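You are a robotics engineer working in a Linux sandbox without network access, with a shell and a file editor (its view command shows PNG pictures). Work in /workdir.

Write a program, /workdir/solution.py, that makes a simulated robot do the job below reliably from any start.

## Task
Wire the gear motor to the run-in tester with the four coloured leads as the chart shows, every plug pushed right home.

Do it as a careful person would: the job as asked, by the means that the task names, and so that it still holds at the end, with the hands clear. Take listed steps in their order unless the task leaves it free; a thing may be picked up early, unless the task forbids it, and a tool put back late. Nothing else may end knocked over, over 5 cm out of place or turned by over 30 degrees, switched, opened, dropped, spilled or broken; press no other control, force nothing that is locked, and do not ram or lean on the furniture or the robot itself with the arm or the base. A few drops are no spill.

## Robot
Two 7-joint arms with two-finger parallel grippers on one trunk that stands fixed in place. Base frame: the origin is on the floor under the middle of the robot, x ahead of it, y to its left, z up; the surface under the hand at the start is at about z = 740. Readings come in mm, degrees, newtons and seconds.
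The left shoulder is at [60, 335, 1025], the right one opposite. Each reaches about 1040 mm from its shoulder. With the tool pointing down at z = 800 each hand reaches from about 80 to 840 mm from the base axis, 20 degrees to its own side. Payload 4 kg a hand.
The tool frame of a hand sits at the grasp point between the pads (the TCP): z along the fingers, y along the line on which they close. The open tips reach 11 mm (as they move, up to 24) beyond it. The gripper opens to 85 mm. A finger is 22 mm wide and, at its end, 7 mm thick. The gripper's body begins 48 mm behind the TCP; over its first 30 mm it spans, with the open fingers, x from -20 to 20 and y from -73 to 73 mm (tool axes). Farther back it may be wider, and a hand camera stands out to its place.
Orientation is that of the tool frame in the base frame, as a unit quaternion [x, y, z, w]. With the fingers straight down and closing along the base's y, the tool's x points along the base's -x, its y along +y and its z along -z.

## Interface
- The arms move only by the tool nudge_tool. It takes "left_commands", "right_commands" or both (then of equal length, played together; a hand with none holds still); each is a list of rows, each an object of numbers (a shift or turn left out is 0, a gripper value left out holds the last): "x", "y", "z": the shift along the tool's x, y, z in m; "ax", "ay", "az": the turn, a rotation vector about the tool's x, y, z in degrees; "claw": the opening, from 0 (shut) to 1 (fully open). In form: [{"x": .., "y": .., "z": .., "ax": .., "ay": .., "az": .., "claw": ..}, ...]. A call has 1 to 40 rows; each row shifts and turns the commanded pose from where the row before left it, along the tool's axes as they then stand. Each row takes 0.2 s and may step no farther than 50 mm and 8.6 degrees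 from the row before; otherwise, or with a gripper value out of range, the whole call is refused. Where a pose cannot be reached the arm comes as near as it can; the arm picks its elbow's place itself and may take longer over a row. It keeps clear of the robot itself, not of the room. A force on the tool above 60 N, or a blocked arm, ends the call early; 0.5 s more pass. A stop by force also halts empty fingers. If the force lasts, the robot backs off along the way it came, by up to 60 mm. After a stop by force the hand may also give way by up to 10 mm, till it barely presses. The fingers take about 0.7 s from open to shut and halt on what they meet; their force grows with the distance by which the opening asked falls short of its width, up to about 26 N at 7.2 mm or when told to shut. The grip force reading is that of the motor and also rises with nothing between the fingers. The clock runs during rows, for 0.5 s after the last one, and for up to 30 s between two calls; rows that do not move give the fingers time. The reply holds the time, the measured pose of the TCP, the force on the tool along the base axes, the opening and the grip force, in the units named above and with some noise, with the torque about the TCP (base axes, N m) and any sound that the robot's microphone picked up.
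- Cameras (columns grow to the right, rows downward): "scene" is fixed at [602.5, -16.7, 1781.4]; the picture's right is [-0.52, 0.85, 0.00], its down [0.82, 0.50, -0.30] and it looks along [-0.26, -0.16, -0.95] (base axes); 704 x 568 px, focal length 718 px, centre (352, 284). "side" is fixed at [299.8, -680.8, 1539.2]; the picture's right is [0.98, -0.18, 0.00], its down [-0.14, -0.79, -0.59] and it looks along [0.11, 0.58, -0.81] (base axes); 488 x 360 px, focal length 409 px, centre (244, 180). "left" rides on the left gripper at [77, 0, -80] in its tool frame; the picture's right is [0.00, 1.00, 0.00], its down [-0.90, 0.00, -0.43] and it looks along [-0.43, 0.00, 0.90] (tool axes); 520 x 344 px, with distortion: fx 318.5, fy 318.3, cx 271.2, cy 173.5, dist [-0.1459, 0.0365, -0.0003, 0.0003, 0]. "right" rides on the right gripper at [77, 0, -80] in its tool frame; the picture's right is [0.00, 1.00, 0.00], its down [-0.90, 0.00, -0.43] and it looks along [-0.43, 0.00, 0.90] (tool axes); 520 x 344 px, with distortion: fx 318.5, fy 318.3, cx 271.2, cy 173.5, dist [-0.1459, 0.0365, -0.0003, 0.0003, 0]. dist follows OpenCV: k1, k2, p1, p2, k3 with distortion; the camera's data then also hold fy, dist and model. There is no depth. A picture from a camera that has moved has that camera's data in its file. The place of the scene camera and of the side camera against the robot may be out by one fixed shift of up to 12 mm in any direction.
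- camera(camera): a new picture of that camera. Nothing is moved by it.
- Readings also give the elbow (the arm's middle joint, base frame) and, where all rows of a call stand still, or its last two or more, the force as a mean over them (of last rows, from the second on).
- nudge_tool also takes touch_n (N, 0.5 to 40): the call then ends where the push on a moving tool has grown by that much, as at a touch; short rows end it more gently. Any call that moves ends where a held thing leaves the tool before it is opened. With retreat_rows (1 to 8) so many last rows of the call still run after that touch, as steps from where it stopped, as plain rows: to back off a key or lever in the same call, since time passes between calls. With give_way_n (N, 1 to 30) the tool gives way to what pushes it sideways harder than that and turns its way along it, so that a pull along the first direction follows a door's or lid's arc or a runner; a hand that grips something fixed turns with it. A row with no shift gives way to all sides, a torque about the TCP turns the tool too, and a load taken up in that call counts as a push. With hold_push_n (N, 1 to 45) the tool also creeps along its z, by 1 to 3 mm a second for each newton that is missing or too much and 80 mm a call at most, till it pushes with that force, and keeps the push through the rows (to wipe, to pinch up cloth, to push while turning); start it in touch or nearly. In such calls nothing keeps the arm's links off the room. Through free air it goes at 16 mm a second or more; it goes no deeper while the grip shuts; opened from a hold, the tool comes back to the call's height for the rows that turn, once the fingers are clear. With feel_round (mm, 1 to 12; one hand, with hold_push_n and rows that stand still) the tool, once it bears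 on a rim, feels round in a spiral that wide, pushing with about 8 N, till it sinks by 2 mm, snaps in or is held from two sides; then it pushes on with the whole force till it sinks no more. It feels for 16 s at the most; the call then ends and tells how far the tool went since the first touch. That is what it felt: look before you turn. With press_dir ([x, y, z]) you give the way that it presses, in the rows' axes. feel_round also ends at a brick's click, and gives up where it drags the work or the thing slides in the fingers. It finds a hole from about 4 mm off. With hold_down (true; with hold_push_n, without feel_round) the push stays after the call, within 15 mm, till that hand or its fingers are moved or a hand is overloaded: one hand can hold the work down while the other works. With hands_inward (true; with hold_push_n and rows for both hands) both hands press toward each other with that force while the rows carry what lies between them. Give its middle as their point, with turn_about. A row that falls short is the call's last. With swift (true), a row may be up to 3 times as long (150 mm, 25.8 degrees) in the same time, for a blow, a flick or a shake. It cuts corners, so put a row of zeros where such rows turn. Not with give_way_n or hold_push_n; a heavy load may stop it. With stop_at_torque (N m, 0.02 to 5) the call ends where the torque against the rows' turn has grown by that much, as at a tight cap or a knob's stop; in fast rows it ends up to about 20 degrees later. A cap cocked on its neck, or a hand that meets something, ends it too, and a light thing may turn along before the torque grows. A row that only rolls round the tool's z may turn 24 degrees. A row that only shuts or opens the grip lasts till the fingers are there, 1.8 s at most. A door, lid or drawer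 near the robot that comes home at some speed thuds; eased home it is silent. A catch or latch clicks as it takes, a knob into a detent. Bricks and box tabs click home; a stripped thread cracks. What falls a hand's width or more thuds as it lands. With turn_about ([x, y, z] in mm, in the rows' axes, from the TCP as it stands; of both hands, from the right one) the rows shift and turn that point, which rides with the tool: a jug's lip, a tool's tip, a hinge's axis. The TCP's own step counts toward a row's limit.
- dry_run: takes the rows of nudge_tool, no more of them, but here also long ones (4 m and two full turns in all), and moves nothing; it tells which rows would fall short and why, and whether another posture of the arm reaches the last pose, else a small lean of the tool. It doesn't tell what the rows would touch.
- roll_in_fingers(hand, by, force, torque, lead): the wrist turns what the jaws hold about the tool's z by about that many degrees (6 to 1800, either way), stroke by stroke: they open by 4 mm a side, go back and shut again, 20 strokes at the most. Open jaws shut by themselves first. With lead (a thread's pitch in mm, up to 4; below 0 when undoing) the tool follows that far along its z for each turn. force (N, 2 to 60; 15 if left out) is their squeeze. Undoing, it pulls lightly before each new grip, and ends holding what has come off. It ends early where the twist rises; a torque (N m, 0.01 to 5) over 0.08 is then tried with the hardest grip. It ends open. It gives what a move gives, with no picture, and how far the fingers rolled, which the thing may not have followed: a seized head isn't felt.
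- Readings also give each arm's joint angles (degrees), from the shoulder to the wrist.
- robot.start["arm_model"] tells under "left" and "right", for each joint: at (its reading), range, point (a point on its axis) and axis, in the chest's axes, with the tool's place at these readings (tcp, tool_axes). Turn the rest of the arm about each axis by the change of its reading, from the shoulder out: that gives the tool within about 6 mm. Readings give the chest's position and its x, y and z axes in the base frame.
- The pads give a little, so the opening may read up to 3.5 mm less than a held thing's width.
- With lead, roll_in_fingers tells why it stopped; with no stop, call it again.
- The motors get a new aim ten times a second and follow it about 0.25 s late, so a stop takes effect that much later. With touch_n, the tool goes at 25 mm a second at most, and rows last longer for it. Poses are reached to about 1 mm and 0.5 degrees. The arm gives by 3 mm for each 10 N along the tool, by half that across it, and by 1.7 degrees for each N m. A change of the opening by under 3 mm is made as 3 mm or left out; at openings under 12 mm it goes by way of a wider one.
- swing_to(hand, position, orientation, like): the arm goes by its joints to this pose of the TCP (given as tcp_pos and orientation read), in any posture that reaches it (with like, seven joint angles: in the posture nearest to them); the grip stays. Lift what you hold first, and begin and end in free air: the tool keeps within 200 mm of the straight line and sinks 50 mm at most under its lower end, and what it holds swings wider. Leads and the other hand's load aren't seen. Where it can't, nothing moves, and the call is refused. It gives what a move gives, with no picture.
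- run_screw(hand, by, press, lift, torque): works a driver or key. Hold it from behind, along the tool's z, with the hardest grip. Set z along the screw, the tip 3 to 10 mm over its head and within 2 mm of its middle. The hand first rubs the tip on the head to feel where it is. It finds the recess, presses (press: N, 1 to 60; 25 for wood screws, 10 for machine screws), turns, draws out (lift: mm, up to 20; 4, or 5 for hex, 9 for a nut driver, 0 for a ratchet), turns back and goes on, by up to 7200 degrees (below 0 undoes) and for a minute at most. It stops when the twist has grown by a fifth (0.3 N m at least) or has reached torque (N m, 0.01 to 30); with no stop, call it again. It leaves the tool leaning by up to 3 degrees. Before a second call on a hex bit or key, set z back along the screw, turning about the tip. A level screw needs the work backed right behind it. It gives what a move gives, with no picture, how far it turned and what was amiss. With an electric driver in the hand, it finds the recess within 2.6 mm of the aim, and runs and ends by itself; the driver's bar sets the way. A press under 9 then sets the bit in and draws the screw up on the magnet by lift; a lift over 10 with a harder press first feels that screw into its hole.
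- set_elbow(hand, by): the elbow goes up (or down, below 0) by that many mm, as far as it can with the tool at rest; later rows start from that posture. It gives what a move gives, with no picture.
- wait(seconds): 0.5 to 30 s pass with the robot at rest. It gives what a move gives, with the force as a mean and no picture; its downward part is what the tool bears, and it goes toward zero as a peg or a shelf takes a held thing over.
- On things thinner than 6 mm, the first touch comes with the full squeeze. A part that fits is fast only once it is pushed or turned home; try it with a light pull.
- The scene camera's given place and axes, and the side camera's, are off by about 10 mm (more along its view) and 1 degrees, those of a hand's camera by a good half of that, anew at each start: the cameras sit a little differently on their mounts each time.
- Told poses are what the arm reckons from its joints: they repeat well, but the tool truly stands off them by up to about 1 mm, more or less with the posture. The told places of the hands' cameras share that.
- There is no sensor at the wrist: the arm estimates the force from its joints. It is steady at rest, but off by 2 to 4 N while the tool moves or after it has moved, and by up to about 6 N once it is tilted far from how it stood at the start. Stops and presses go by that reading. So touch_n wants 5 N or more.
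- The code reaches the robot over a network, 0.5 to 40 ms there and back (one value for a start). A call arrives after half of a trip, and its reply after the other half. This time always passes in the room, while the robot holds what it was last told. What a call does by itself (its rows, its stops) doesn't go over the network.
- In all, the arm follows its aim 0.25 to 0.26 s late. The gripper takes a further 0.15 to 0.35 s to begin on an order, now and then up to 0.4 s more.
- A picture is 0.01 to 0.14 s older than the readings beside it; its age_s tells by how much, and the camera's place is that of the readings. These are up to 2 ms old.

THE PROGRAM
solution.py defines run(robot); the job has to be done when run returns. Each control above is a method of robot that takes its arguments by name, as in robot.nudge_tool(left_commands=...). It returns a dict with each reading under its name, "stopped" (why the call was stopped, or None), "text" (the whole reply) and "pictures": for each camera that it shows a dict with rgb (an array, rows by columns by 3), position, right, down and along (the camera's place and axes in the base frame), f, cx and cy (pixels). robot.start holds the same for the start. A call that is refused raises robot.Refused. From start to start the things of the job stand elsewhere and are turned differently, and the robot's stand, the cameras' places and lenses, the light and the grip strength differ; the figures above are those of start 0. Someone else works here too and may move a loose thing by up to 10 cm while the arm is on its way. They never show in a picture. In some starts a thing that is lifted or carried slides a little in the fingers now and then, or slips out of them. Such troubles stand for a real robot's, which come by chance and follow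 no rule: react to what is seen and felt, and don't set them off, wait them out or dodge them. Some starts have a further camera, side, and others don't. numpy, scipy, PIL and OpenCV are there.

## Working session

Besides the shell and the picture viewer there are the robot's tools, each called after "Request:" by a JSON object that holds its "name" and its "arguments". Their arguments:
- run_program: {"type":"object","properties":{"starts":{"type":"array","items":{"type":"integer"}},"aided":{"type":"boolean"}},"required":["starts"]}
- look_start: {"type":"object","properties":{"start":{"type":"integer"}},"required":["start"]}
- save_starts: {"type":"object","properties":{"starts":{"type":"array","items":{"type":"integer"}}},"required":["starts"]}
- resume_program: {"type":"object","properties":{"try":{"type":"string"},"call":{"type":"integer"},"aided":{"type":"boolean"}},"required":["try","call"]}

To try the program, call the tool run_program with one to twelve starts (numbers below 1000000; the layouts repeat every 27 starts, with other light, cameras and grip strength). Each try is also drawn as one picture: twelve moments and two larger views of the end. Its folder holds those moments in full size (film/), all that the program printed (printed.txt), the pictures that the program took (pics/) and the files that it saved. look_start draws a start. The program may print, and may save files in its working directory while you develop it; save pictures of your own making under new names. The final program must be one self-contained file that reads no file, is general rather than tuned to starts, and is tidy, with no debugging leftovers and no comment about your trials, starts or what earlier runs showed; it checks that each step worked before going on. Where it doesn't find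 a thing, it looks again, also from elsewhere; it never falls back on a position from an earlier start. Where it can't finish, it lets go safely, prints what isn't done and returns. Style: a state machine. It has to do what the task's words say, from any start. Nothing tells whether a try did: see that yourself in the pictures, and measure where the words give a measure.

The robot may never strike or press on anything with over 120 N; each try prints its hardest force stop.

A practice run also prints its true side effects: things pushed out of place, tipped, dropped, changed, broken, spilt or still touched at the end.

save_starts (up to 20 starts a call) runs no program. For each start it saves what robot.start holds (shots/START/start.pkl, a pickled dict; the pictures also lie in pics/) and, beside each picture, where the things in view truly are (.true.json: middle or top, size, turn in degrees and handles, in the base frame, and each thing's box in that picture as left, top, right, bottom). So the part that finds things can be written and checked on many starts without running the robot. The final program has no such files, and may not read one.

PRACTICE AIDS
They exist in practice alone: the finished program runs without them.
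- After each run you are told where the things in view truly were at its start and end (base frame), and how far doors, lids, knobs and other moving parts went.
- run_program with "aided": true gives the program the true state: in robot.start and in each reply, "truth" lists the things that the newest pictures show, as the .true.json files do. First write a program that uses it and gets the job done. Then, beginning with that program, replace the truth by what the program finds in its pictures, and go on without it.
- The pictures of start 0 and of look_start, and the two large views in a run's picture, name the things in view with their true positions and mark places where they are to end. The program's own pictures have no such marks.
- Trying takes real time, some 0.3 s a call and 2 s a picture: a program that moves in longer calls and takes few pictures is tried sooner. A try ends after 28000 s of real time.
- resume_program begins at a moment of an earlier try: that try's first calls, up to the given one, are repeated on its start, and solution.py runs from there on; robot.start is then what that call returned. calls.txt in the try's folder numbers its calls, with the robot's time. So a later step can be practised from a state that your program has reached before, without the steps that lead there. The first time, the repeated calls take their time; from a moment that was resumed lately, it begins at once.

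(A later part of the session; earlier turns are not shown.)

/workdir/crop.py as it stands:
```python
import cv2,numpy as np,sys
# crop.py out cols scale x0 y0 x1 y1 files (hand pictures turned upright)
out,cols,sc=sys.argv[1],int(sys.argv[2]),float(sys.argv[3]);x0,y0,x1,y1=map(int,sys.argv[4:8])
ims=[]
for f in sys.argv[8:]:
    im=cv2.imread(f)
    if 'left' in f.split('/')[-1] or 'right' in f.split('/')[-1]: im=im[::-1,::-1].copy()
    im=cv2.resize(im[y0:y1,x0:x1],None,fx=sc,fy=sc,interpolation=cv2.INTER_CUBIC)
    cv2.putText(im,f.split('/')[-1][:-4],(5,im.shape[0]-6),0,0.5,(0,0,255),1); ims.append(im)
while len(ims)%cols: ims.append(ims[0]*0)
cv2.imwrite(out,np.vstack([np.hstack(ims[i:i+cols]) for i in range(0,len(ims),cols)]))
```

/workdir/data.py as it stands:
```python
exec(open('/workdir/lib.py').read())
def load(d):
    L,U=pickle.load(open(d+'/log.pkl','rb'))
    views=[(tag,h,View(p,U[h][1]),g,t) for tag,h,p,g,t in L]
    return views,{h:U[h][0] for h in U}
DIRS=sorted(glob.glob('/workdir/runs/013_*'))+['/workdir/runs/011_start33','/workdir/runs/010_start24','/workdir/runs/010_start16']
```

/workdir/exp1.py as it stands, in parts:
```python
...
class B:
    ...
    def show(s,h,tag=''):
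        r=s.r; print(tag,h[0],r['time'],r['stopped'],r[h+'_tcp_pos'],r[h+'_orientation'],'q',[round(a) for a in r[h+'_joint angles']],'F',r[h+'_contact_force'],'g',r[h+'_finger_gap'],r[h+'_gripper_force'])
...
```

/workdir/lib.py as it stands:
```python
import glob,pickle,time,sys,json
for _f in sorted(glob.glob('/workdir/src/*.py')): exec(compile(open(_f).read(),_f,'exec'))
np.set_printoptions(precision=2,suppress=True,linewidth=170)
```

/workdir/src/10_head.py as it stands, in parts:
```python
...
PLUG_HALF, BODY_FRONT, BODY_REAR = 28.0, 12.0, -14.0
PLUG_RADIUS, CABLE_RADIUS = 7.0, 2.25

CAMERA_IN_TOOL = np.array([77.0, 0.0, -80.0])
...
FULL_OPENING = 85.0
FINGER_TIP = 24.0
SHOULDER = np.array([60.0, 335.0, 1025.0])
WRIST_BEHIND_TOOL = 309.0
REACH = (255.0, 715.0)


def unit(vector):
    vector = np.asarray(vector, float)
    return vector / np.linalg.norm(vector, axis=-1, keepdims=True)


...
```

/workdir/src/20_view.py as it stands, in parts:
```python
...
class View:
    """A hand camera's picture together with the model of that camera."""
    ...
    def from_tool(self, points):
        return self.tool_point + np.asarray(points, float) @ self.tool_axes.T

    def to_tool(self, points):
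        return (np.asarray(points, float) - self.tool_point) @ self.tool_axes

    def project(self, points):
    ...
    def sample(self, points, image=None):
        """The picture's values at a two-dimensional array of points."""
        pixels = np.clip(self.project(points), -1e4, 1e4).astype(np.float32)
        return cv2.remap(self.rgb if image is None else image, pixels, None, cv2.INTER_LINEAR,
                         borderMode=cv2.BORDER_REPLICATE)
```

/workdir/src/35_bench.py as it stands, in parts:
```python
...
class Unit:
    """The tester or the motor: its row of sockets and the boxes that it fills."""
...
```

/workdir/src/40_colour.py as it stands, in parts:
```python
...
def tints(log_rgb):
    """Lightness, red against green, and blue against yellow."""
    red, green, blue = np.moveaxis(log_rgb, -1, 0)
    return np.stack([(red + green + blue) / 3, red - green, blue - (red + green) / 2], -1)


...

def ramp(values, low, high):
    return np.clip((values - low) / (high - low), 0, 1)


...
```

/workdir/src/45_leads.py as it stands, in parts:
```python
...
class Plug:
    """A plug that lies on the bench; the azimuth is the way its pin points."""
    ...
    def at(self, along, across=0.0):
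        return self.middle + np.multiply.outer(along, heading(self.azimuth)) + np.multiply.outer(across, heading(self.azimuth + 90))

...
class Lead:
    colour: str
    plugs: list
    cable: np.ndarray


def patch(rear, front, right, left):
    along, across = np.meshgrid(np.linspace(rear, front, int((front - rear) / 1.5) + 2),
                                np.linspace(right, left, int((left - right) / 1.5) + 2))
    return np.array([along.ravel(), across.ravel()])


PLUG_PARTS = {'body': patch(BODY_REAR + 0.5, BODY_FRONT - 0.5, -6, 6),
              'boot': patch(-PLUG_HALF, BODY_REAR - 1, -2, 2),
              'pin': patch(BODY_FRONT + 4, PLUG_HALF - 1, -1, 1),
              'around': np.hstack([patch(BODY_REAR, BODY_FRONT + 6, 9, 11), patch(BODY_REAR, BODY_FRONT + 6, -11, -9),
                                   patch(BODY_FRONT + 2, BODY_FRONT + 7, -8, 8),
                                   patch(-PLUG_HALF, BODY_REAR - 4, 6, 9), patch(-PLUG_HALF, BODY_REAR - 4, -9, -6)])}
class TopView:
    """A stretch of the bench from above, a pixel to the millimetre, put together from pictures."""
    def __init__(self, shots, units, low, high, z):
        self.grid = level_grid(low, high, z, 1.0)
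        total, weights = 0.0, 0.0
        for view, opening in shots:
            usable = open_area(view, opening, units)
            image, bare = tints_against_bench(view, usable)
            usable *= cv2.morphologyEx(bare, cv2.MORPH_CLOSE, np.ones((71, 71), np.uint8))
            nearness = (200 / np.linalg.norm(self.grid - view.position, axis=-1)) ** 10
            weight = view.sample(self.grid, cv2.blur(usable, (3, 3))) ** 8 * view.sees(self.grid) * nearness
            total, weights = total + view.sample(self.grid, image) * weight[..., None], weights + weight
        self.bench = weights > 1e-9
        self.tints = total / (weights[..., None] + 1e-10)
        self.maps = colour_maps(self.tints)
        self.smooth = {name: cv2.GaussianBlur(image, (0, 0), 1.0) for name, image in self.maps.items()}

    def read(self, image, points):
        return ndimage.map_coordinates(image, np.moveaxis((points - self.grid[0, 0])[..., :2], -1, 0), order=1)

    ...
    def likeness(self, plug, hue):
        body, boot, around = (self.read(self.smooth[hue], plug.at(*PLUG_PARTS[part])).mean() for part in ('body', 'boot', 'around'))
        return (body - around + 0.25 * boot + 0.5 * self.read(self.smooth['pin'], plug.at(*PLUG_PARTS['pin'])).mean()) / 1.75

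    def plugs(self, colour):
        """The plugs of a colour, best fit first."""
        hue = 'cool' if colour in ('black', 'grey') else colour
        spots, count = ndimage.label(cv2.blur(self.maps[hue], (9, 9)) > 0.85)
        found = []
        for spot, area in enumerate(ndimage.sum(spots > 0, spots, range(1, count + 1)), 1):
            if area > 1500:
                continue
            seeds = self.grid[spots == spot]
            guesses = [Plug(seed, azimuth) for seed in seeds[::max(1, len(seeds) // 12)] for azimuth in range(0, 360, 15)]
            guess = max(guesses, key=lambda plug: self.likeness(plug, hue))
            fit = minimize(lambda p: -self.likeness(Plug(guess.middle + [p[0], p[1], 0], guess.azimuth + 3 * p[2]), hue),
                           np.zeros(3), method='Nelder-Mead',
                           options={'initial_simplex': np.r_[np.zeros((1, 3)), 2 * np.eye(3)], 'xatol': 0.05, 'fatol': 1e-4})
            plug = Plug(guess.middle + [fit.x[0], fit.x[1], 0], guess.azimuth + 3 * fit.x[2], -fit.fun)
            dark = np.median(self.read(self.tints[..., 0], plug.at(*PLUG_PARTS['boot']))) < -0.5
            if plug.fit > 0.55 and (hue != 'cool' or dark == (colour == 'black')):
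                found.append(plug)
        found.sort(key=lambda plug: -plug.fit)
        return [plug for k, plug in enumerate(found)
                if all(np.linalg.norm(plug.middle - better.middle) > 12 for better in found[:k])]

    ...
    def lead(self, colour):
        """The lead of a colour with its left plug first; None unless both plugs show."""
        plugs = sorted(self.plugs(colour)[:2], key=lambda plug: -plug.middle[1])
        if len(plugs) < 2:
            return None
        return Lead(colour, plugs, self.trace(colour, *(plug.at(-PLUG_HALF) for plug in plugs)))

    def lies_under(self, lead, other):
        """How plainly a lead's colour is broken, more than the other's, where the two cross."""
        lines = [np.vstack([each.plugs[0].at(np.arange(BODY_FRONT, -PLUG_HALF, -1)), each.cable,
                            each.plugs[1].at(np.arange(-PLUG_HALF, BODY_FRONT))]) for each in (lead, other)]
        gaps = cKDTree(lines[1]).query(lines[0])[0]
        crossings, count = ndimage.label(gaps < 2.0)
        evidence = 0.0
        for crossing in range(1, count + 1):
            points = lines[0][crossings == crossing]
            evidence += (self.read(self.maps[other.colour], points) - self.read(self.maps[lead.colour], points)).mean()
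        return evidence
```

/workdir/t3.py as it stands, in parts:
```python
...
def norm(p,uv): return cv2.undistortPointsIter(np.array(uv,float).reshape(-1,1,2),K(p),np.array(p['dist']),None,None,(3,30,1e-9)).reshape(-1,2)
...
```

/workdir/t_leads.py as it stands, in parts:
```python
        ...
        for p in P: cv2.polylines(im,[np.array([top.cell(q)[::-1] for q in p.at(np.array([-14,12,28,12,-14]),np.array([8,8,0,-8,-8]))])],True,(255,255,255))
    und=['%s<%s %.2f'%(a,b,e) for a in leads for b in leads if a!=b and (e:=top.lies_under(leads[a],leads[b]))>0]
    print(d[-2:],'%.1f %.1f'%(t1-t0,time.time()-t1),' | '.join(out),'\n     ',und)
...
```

View /workdir/tmp/a.png

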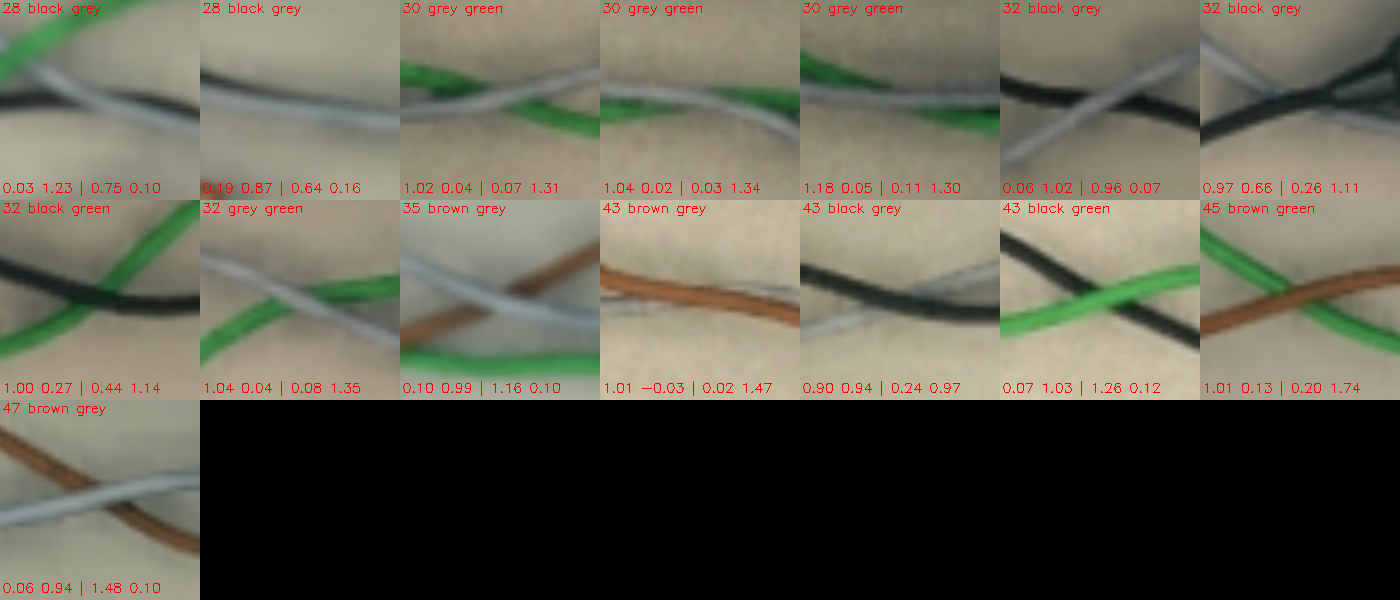

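```bash
cd /workdir && python - <<'E'
s=open('/workdir/src/45_leads.py').read()
a=s.index("    def lies_under(")
s=s[:a]+'''    def burden(self, lead, other):
        """How much of another lead lies across this one and would have to slide off it."""
        gaps = cKDTree(lead.line()).query(other.line())[0]
        crossings, count = ndimage.label(gaps < 2.0)
        own, others = (np.median(self.tints_at(each.cable), 0) for each in (lead, other))
        burden = 0
        for crossing in range(1, count + 1):
            steps = np.flatnonzero(crossings == crossing)
            seen = self.tints_at(other.line()[steps]).mean(0)
            if np.linalg.norm(seen - others) < np.linalg.norm(seen - own):
                burden += min(steps[-1], len(gaps) - steps[0])
        return burden

    def tints_at(self, points):
        return np.stack([self.read(self.tints[..., k], points) for k in range(3)], -1) * [1, 2, 3]


'''
s=s.replace('''    cable: np.ndarray

''','''    cable: np.ndarray

    def line(self):
        """The middle line from the front of one plug's body to the front of the other's."""
        along = np.arange(BODY_FRONT, -PLUG_HALF, -1)
        return np.vstack([self.plugs[0].at(along), self.cable, self.plugs[1].at(along[::-1])])

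''')
s=s.replace("""            usable *= cv2.morphologyEx(bare, cv2.MORPH_CLOSE, np.ones((71, 71), np.uint8))
""","""            usable *= hull_of_large_parts(bare)
""")
s=s.replace("            if plug.fit > 0.55 and (hue","            gilt = self.read(self.smooth['pin'], plug.at(*PLUG_PARTS['pin'])).mean()\n            if plug.fit > 0.5 and gilt > 0.15 and (hue")
open('/workdir/src/45_leads.py','w').write(s)
s=open('/workdir/src/40_colour.py').read()
s=s.replace("def ramp(",'''def hull_of_large_parts(mask):
    parts, count = ndimage.label(cv2.erode(mask, np.ones((3, 3), np.uint8)))
    large = np.flatnonzero(np.bincount(parts.ravel())[1:] > 0.015 * mask.size) + 1
    hull = np.zeros_like(mask)
    if len(large):
        cv2.fillConvexPoly(hull, cv2.convexHull(np.argwhere(np.isin(parts, large))[:, ::-1].astype(np.int32)), 1)
    return hull


def ramp(''')
open('/workdir/src/40_colour.py','w').write(s)
s=open('/workdir/t_leads.py').read()
s=s.replace("lies_under","burden").replace("%s<%s %.2f","%s<%s %d")
open('/workdir/t_leads.py','w').write(s)
E
python t_leads.py; python - <<'E'
exec(open('/workdir/data.py').read())
d=DIRS[9];V,U=load(d); un=[Unit('tester',U['left']),Unit('motor',U['right'])]; mid=(un[0].middle+un[1].middle)/2
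shots=[(v,gap) for tag,h,v,gap,t in V if tag=='survey']
top=TopView(shots,un,mid[:2]-[280,500],mid[:2]+[40,500],745)
print(top.plugs('green'))
for az in range(60,120,10): print(az,top.likeness(Plug(np.array([483,25,745.]),az),'green'))
E
```

```text
28 0.5 1.5 brown 0.90(1.2) 0.90(1.5) L494 | black 0.87(3.1) 0.86(1.6) L494 | grey 0.83(1.4) 0.74(2.3) L495 | green 0.79(3.7) 
      ['black<grey 273']
29 0.5 1.2 brown 0.92(0.8) 0.87(2.6) L495 | black 0.79(1.4) | grey 0.92(1.4) 0.76(2.3) L494 | green 0.86(2.5) 
      []
30 0.5 1.6 brown 0.91(1.0) 0.91(0.4) L494 | black 0.90(1.0) 0.86(1.1) L493 | grey 0.85(0.4) 0.82(1.1) L492 | green 0.91(0.5) 0.85(1.7) L496 
      ['green<grey 599']
32 0.4 2.3 brown 0.89(0.8) 0.89(0.6) L494 | black 0.85(0.6) 0.76(1.7) L494 | grey 0.90(2.2) 0.84(0.7) L493 | green 0.89(1.3) 0.89(0.7) L494 
      ['black<grey 96', 'grey<black 48', 'green<black 192', 'green<grey 217']
35 0.4 1.3 brown 0.91(1.1) 0.86(1.7) L495 | black 0.92(0.5) | grey 0.91(1.6) 0.88(1.3) L494 | green 0.88(1.4) 0.84(2.3) L492 
      ['brown<grey 159', 'grey<green 198', 'green<brown 266']
41 0.5 1.6 brown 0.90(0.9) 0.88(2.3) L493 | black 0.85(2.4) 0.83(1.6) L492 | grey 0.89(2.6) 0.87(1.2) L490 | green 0.93(1.8) 0.93(0.6) L493 
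      []
42 0.4 0.8 brown 0.93(2.1) 0.91(0.5) L495 | black 0.87(1.1) | grey 0.89(1.1) | green 0.90(0.5) 
      []
43 0.4 1.6 brown 0.90(0.4) 0.85(1.0) L492 | black 0.86(0.3) 0.83(1.1) L493 | grey 0.90(0.9) 0.87(1.0) L496 | green 0.90(0.9) 0.85(0.7) L496 
      ['black<brown 39', 'black<green 273', 'grey<brown 268', 'grey<black 229']
45 0.4 1.6 brown 0.91(1.1) 0.90(1.5) L492 | black 0.92(1.9) 0.85(2.7) L490 | grey 0.92(1.3) 0.87(3.0) L489 | green 0.93(0.4) 0.91(2.3) L492 
      ['green<brown 156']
47 0.4 1.4 brown 0.92(2.0) 0.91(0.9) L492 | black 0.90(1.5) 0.84(2.2) L492 | grey 0.91(0.8) 0.89(1.7) L490 | green 0.92(0.4) 
      ['brown<grey 84']
33 0.4 1.5 brown 0.87(2.2) 0.87(1.7) L493 | black 0.90(1.6) 0.80(0.8) L493 | grey 0.87(2.2) 0.82(3.4) L492 | green 0.91(0.8) 0.90(0.7) L495 
      []
24 0.4 1.5 brown 0.92(3.0) 0.90(0.9) L490 | black 0.89(1.6) 0.84(2.0) L492 | grey 0.89(2.6) 0.87(1.8) L489 | green 0.92(1.4) 0.89(1.0) L492 
      ['brown<grey 198']
16 0.4 1.8 brown 0.90(2.3) 0.88(2.4) L489 | black 0.90(1.6) 0.86(1.2) L493 | grey 0.92(1.6) 0.86(2.3) L492 | green 0.93(1.1) 0.91(0.6) L493 
      ['black<brown 38', 'black<green 272', 'grey<brown 268', 'grey<black 229']
[Plug(middle=array([ 420.32, -514.17,  745.  ]), azimuth=np.float64(262.58706956803974), fit=np.float64(0.9209756874596656))]
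60 0.40772128215648956
70 0.5499763049938843
80 0.8295886219568892
90 0.6124044369611691
100 0.43667528849576703
110 0.40026578514397376
```

```bash
cd /workdir && python - <<'E'
s=open('/workdir/src/45_leads.py').read()
s=s.replace("""        body, boot, around = (self.read(self.smooth[hue], plug.at(*PLUG_PARTS[part])).mean() for part in ('body', 'boot', 'around'))
        return (body - around + 0.25 * boot + 0.5 * self.read(self.smooth['pin'], plug.at(*PLUG_PARTS['pin'])).mean()) / 1.75
""","""        body, boot, around = (self.share(plug, part, hue) for part in ('body', 'boot', 'around'))
        return (body - around + 0.25 * boot + 0.5 * self.share(plug, 'pin', 'pin')) / 1.75

    def share(self, plug, part, hue):
        return self.read(self.smooth[hue], plug.at(*PLUG_PARTS[part])).mean(-1)
""")
s=s.replace("""            seeds = self.grid[spots == spot]
            guesses = [Plug(seed, azimuth) for seed in seeds[::max(1, len(seeds) // 12)] for azimuth in range(0, 360, 15)]
            guess = max(guesses, key=lambda plug: self.likeness(plug, hue))
""","""            seeds = self.grid[::2, ::2][spots[::2, ::2] == spot]
            if not len(seeds):
                continue
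            scores = np.array([self.likeness(Plug(seeds[:, None], azimuth), hue) for azimuth in range(0, 360, 12)])
            turn, seed = np.unravel_index(scores.argmax(), scores.shape)
            guess = Plug(seeds[seed], 12.0 * turn)
""")
s=s.replace("""            gilt = self.read(self.smooth['pin'], plug.at(*PLUG_PARTS['pin'])).mean()
            if plug.fit > 0.5 and gilt > 0.15 and""","""            if plug.fit > 0.5 and self.share(plug, 'pin', 'pin') > 0.15 and""")
open('/workdir/src/45_leads.py','w').write(s)
E
python t_leads.py | grep -A1 '^47'; ls runs/007_start6/pics/*_{left,right}.png runs/006_start6/pics/*_{left,right}.png | tr '\n' ' '
```

```text
47 0.4 1.5 brown 0.92(2.0) 0.91(0.9) L492 | black 0.90(1.5) 0.84(2.3) L492 | grey 0.91(0.8) 0.89(1.7) L490 | green 0.92(0.4) 0.87(1.7) L493 
      ['brown<grey 84', 'grey<green 150']
runs/006_start6/pics/044_left.png runs/006_start6/pics/048_left.png runs/006_start6/pics/050_left.png runs/006_start6/pics/052_left.png runs/006_start6/pics/054_left.png runs/006_start6/pics/057_left.png runs/006_start6/pics/061_right.png runs/006_start6/pics/065_right.png runs/006_start6/pics/067_right.png runs/006_start6/pics/069_right.png runs/006_start6/pics/071_right.png runs/006_start6/pics/074_right.png runs/006_start6/pics/079_left.png runs/006_start6/pics/080_right.png runs/007_start6/pics/082_right.png runs/007_start6/pics/086_left.png runs/007_start6/pics/087_right.png runs/007_start6/pics/096_left.png runs/007_start6/pics/107_left.png runs/007_start6/pics/108_left.png runs/007_start6/pics/111_left.png runs/007_start6/pics/113_left.png runs/007_start6/pics/115_left.png runs/007_start6/pics/124_right.png runs/007_start6/pics/134_right.png runs/007_start6/pics/135_right.png runs/007_start6/pics/138_right.png runs/007_start6/pics/140_right.png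 runs/007_start6/pics/142_right.png 
```

```bash
cd /workdir && python crop.py tmp/a.png 4 2 140 20 380 240 runs/006_start6/pics/{052_left,057_left,074_right,079_left}.png runs/007_start6/pics/{086_left,087_right,096_left,107_left,124_right,134_right,135_right,138_right}.png
```

```text
(no output)
```

View /workdir/tmp/a.png

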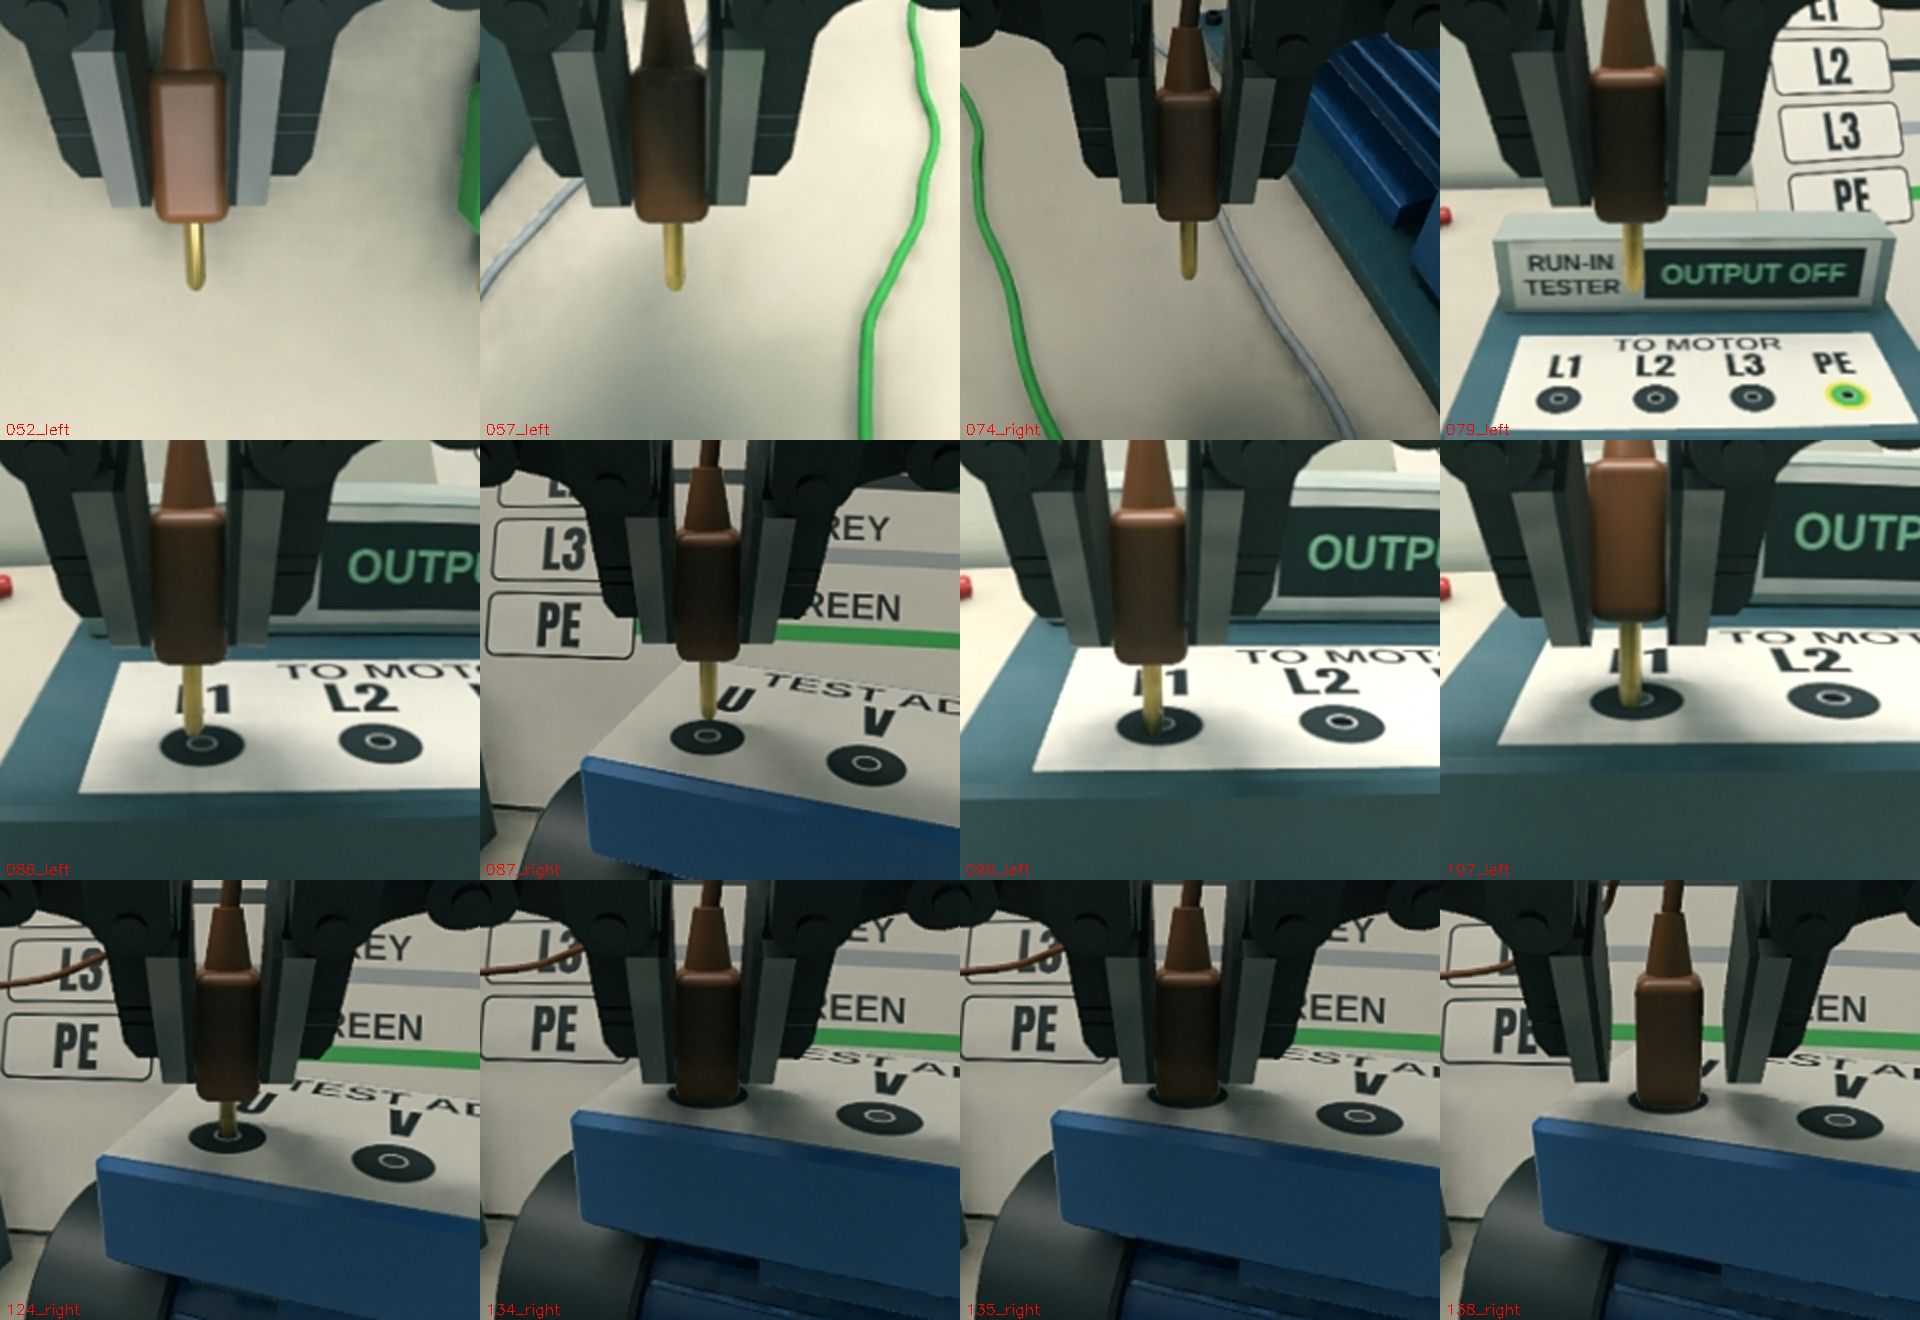

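```bash
cd /workdir && cat > src/50_grip.py <<'E'
# ---------------------------------------------------------------- a plug in the fingers

@dataclass
class Grip:
    """Where a held plug's pin is, in the tool's frame: the middle of its round tip and the way it points."""
    tip: np.ndarray
    pitch: float

    @property
    def axis(self):
        return np.array([np.cos(np.radians(self.pitch)), 0, np.sin(np.radians(self.pitch))])

    @property
    def upright_tilt(self):
        """The tool's tilt at which the pin points straight down."""
        return self.pitch - 90

    def at(self, along, above=0.0):
        """A point on the plug, counted from its middle."""
        return self.tip + self.axis * (along - PIN_TIP) + np.cross([0, 1, 0], self.axis) * above

    def moved(self, slide, turn):
        pivot = self.at(*GRIP_CENTRE)
        swung = Rotation.from_euler('y', -turn, degrees=True).apply(self.tip + self.axis * slide - pivot)
        return Grip(pivot + swung, self.pitch + turn)

    @staticmethod
    def as_picked():
        origin = Grip(np.zeros(3), PICK_TILT)
        return Grip(FINGER_CORNER - origin.at(GRIP_ALONG, GRIP_HEIGHT - PLUG_RADIUS), PICK_TILT)


def gilt_image(view):
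    """How much yellower than white each pixel is."""
    grey = view.rgb.mean(-1)
    bright = view.rgb[(grey > np.percentile(grey, 75)) & (view.rgb.max(-1) < 252)]
    white = np.median(bright, 0) if len(bright) > 100 else np.full(3, 255.0)
    red, green, blue = np.moveaxis(view.rgb / white, -1, 0)
    return (np.minimum(red, green) - blue - 0.6 * np.maximum(np.abs(red - 1.1 * green) - 0.15 * green, 0)).astype(np.float32)


def see_pin(view, grip):
    """The pixels where the pin comes out from behind the body and where it ends; None if it doesn't show."""
    step = 0.2
    along, across = np.arange(-12, 48, step), np.arange(-7, 7, step)
    points = view.from_tool(grip.at(0) + along[:, None, None] * grip.axis + across[:, None] * [0, 1, 0])
    strip = cv2.GaussianBlur(view.sample(points, gilt_image(view)), (0, 0), 1.5)
    core = ndimage.uniform_filter1d(strip, int(3 / step), axis=1)
    sides = np.maximum(*(ndimage.shift(core, (0, way * 4.5 / step), order=0, mode='nearest') for way in (1, -1)))
    ridge = ndimage.uniform_filter1d(core - sides, int(8 / step), axis=0)
    row, column = np.unravel_index(ridge.argmax(), ridge.shape)
    if ridge[row, column] < 0.04:
        return None
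    profile = core[:, column]
    parts = ndimage.label(profile > 0.5 * np.median(profile[max(row - 15, 0):row + 15]))[0]
    rows = np.flatnonzero(parts == parts[row])
    if not parts[row] or not 6 < len(rows) * step < 22:
        return None
    ends = []
    for end, part in ((rows[0], rows[:len(rows) // 2]), (rows[-1], rows[len(rows) // 2:])):
        section = strip[part].mean(0) * (np.abs(across - across[column]) < 3.5)
        inside = np.flatnonzero(section > 0.4 * section.max())
        ends.append(view.project(points[end, inside].mean(0)))
    return np.array(ends)


def measure_grip(view, expected):
    """The grip that explains the pin in a picture by a slide and a turn in the fingers; None without a pin."""
    seen = see_pin(view, expected)
    if seen is None:
        return None

    def changed(p):
        grip = expected.moved(p[0], p[1])
        return Grip(grip.tip + [0, p[2], 0], grip.pitch)

    def misfit(p):
        grip = changed(p)
        ray = unit(grip.tip - view.to_tool(view.position))
        rim = grip.tip + PIN_RADIUS * unit(grip.axis - ray * (ray @ grip.axis))
        errors = view.project(view.from_tool([grip.at(*BODY_EDGE), rim])) - seen
        return np.r_[errors[:, 1], errors[1, 0], 0.02 * p[1]]

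    return changed(least_squares(misfit, np.zeros(3)).x)


E
python - <<'E'
s=open('/workdir/src/10_head.py').read()
s=s.replace("PLUG_RADIUS, CABLE_RADIUS = 7.0, 2.25\n","""PIN_TIP = 26.0
BODY_EDGE = (11.5, 6.0)
PLUG_RADIUS, CABLE_RADIUS, PIN_RADIUS = 7.0, 2.25, 2.0
""")
s=s.replace("FINGER_TIP = 24.0\n","""FINGER_TIP = 24.0
# A plug is taken with the hand laid back, so that the camera sees the pin while it goes into its socket.
PICK_TILT = 55.0
FINGER_CORNER = np.array([-11.0, 0.0, FINGER_TIP])
GRIP_ALONG, GRIP_HEIGHT = -5.0, 2.0
GRIP_CENTRE = (-6.0, 2.5)
""")
open('/workdir/src/10_head.py','w').write(s)
E
python - <<'E'
exec(open('/workdir/lib.py').read())
M=dict(left=np.array([-4.06,-.32,13.36,-.24,-.31,.13]),right=np.array([1.78,-4.46,-5.94,-.46,.13,-.06]))
g0=Grip.as_picked(); print(g0,g0.at(28)); ims=[]
for r in('006','007'):
    for c,p,rep in pickle.load(open(f'runs/{r}_start6/log.pkl','rb')):
        if c not in M or rep[c+'_finger_gap']>16: continue
        v=View(p,M[c]); s=see_pin(v,g0); g=measure_grip(v,g0)
        print(r,c,None if s is None else s.ravel(),g)
        o=np.array([235,190]); im=cv2.resize(v.rgb[o[1]:o[1]+90,o[0]:o[0]+70,::-1].astype(np.uint8),None,fx=4,fy=4,interpolation=cv2.INTER_CUBIC)
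        if s is not None:
            for q in s: cv2.circle(im,tuple(((q-o+.5)*4-.5).round().astype(int)),2,(0,0,255),-1)
        ims.append(im[::-1,::-1])
while len(ims)%7: ims.append(ims[0]*0)
cv2.imwrite('tmp/a.png',np.vstack([np.hstack(ims[i:i+7]) for i in range(0,len(ims),7)]))
E
```

```text
Grip(tip=array([10.88,  0.  , 46.53]), pitch=55.0) [12.02  0.   48.16]
006 left [282.7  212.74 281.85 179.61] Grip(tip=array([11.35, -0.22, 46.24]), pitch=np.float64(54.01305658597237))
006 left [282.96 212.74 281.85 179.61] Grip(tip=array([11.35, -0.22, 46.24]), pitch=np.float64(54.014133279214235))
006 left [282.7  212.26 281.84 178.76] Grip(tip=array([11.79, -0.23, 46.14]), pitch=np.float64(53.26804295473793))
006 right [265.1  213.5  265.13 184.65] Grip(tip=array([11.83, -0.49, 46.93]), pitch=np.float64(54.05155312397617))
006 right [265.1  213.5  265.14 184.28] Grip(tip=array([12.17, -0.48, 46.67]), pitch=np.float64(53.30441206435987))
006 right [265.11 212.67 265.35 184.28] Grip(tip=array([11.73, -0.4 , 47.49]), pitch=np.float64(54.74058365712572))
006 left [283.44 210.83 282.57 178.75] Grip(tip=array([11.2 ,  0.11, 47.31]), pitch=np.float64(55.31300739258259))
006 right [265.34 211.85 265.13 185.03] Grip(tip=array([10.62, -0.53, 48.83]), pitch=np.float64(57.60172637175738))
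007 left [283.7  210.83 282.78 177.47] Grip(tip=array([12.16,  0.16, 46.56]), pitch=np.float64(53.18865902763176))
007 right [265.11 212.67 265.34 185.03] Grip(tip=array([11.05, -0.41, 48.01]), pitch=np.float64(56.211649313904296))
007 left [283.45 211.31 283.17 184.38] Grip(tip=array([ 7.17,  0.51, 50.04]), pitch=np.float64(63.721773066257064))
007 left [284.33 230.38 284.1  193.25] Grip(tip=array([ 8.47,  0.52, 40.1 ]), pitch=np.float64(51.12366060651885))
007 left [284.33 230.38 284.1  193.25] Grip(tip=array([ 8.47,  0.52, 40.1 ]), pitch=np.float64(51.12366060651885))
007 right [265.76 214.32 265.88 198.55] Grip(tip=array([-0.55, -0.32, 55.16]), pitch=np.float64(78.42320250481863))
007 right None None
007 right None None
```

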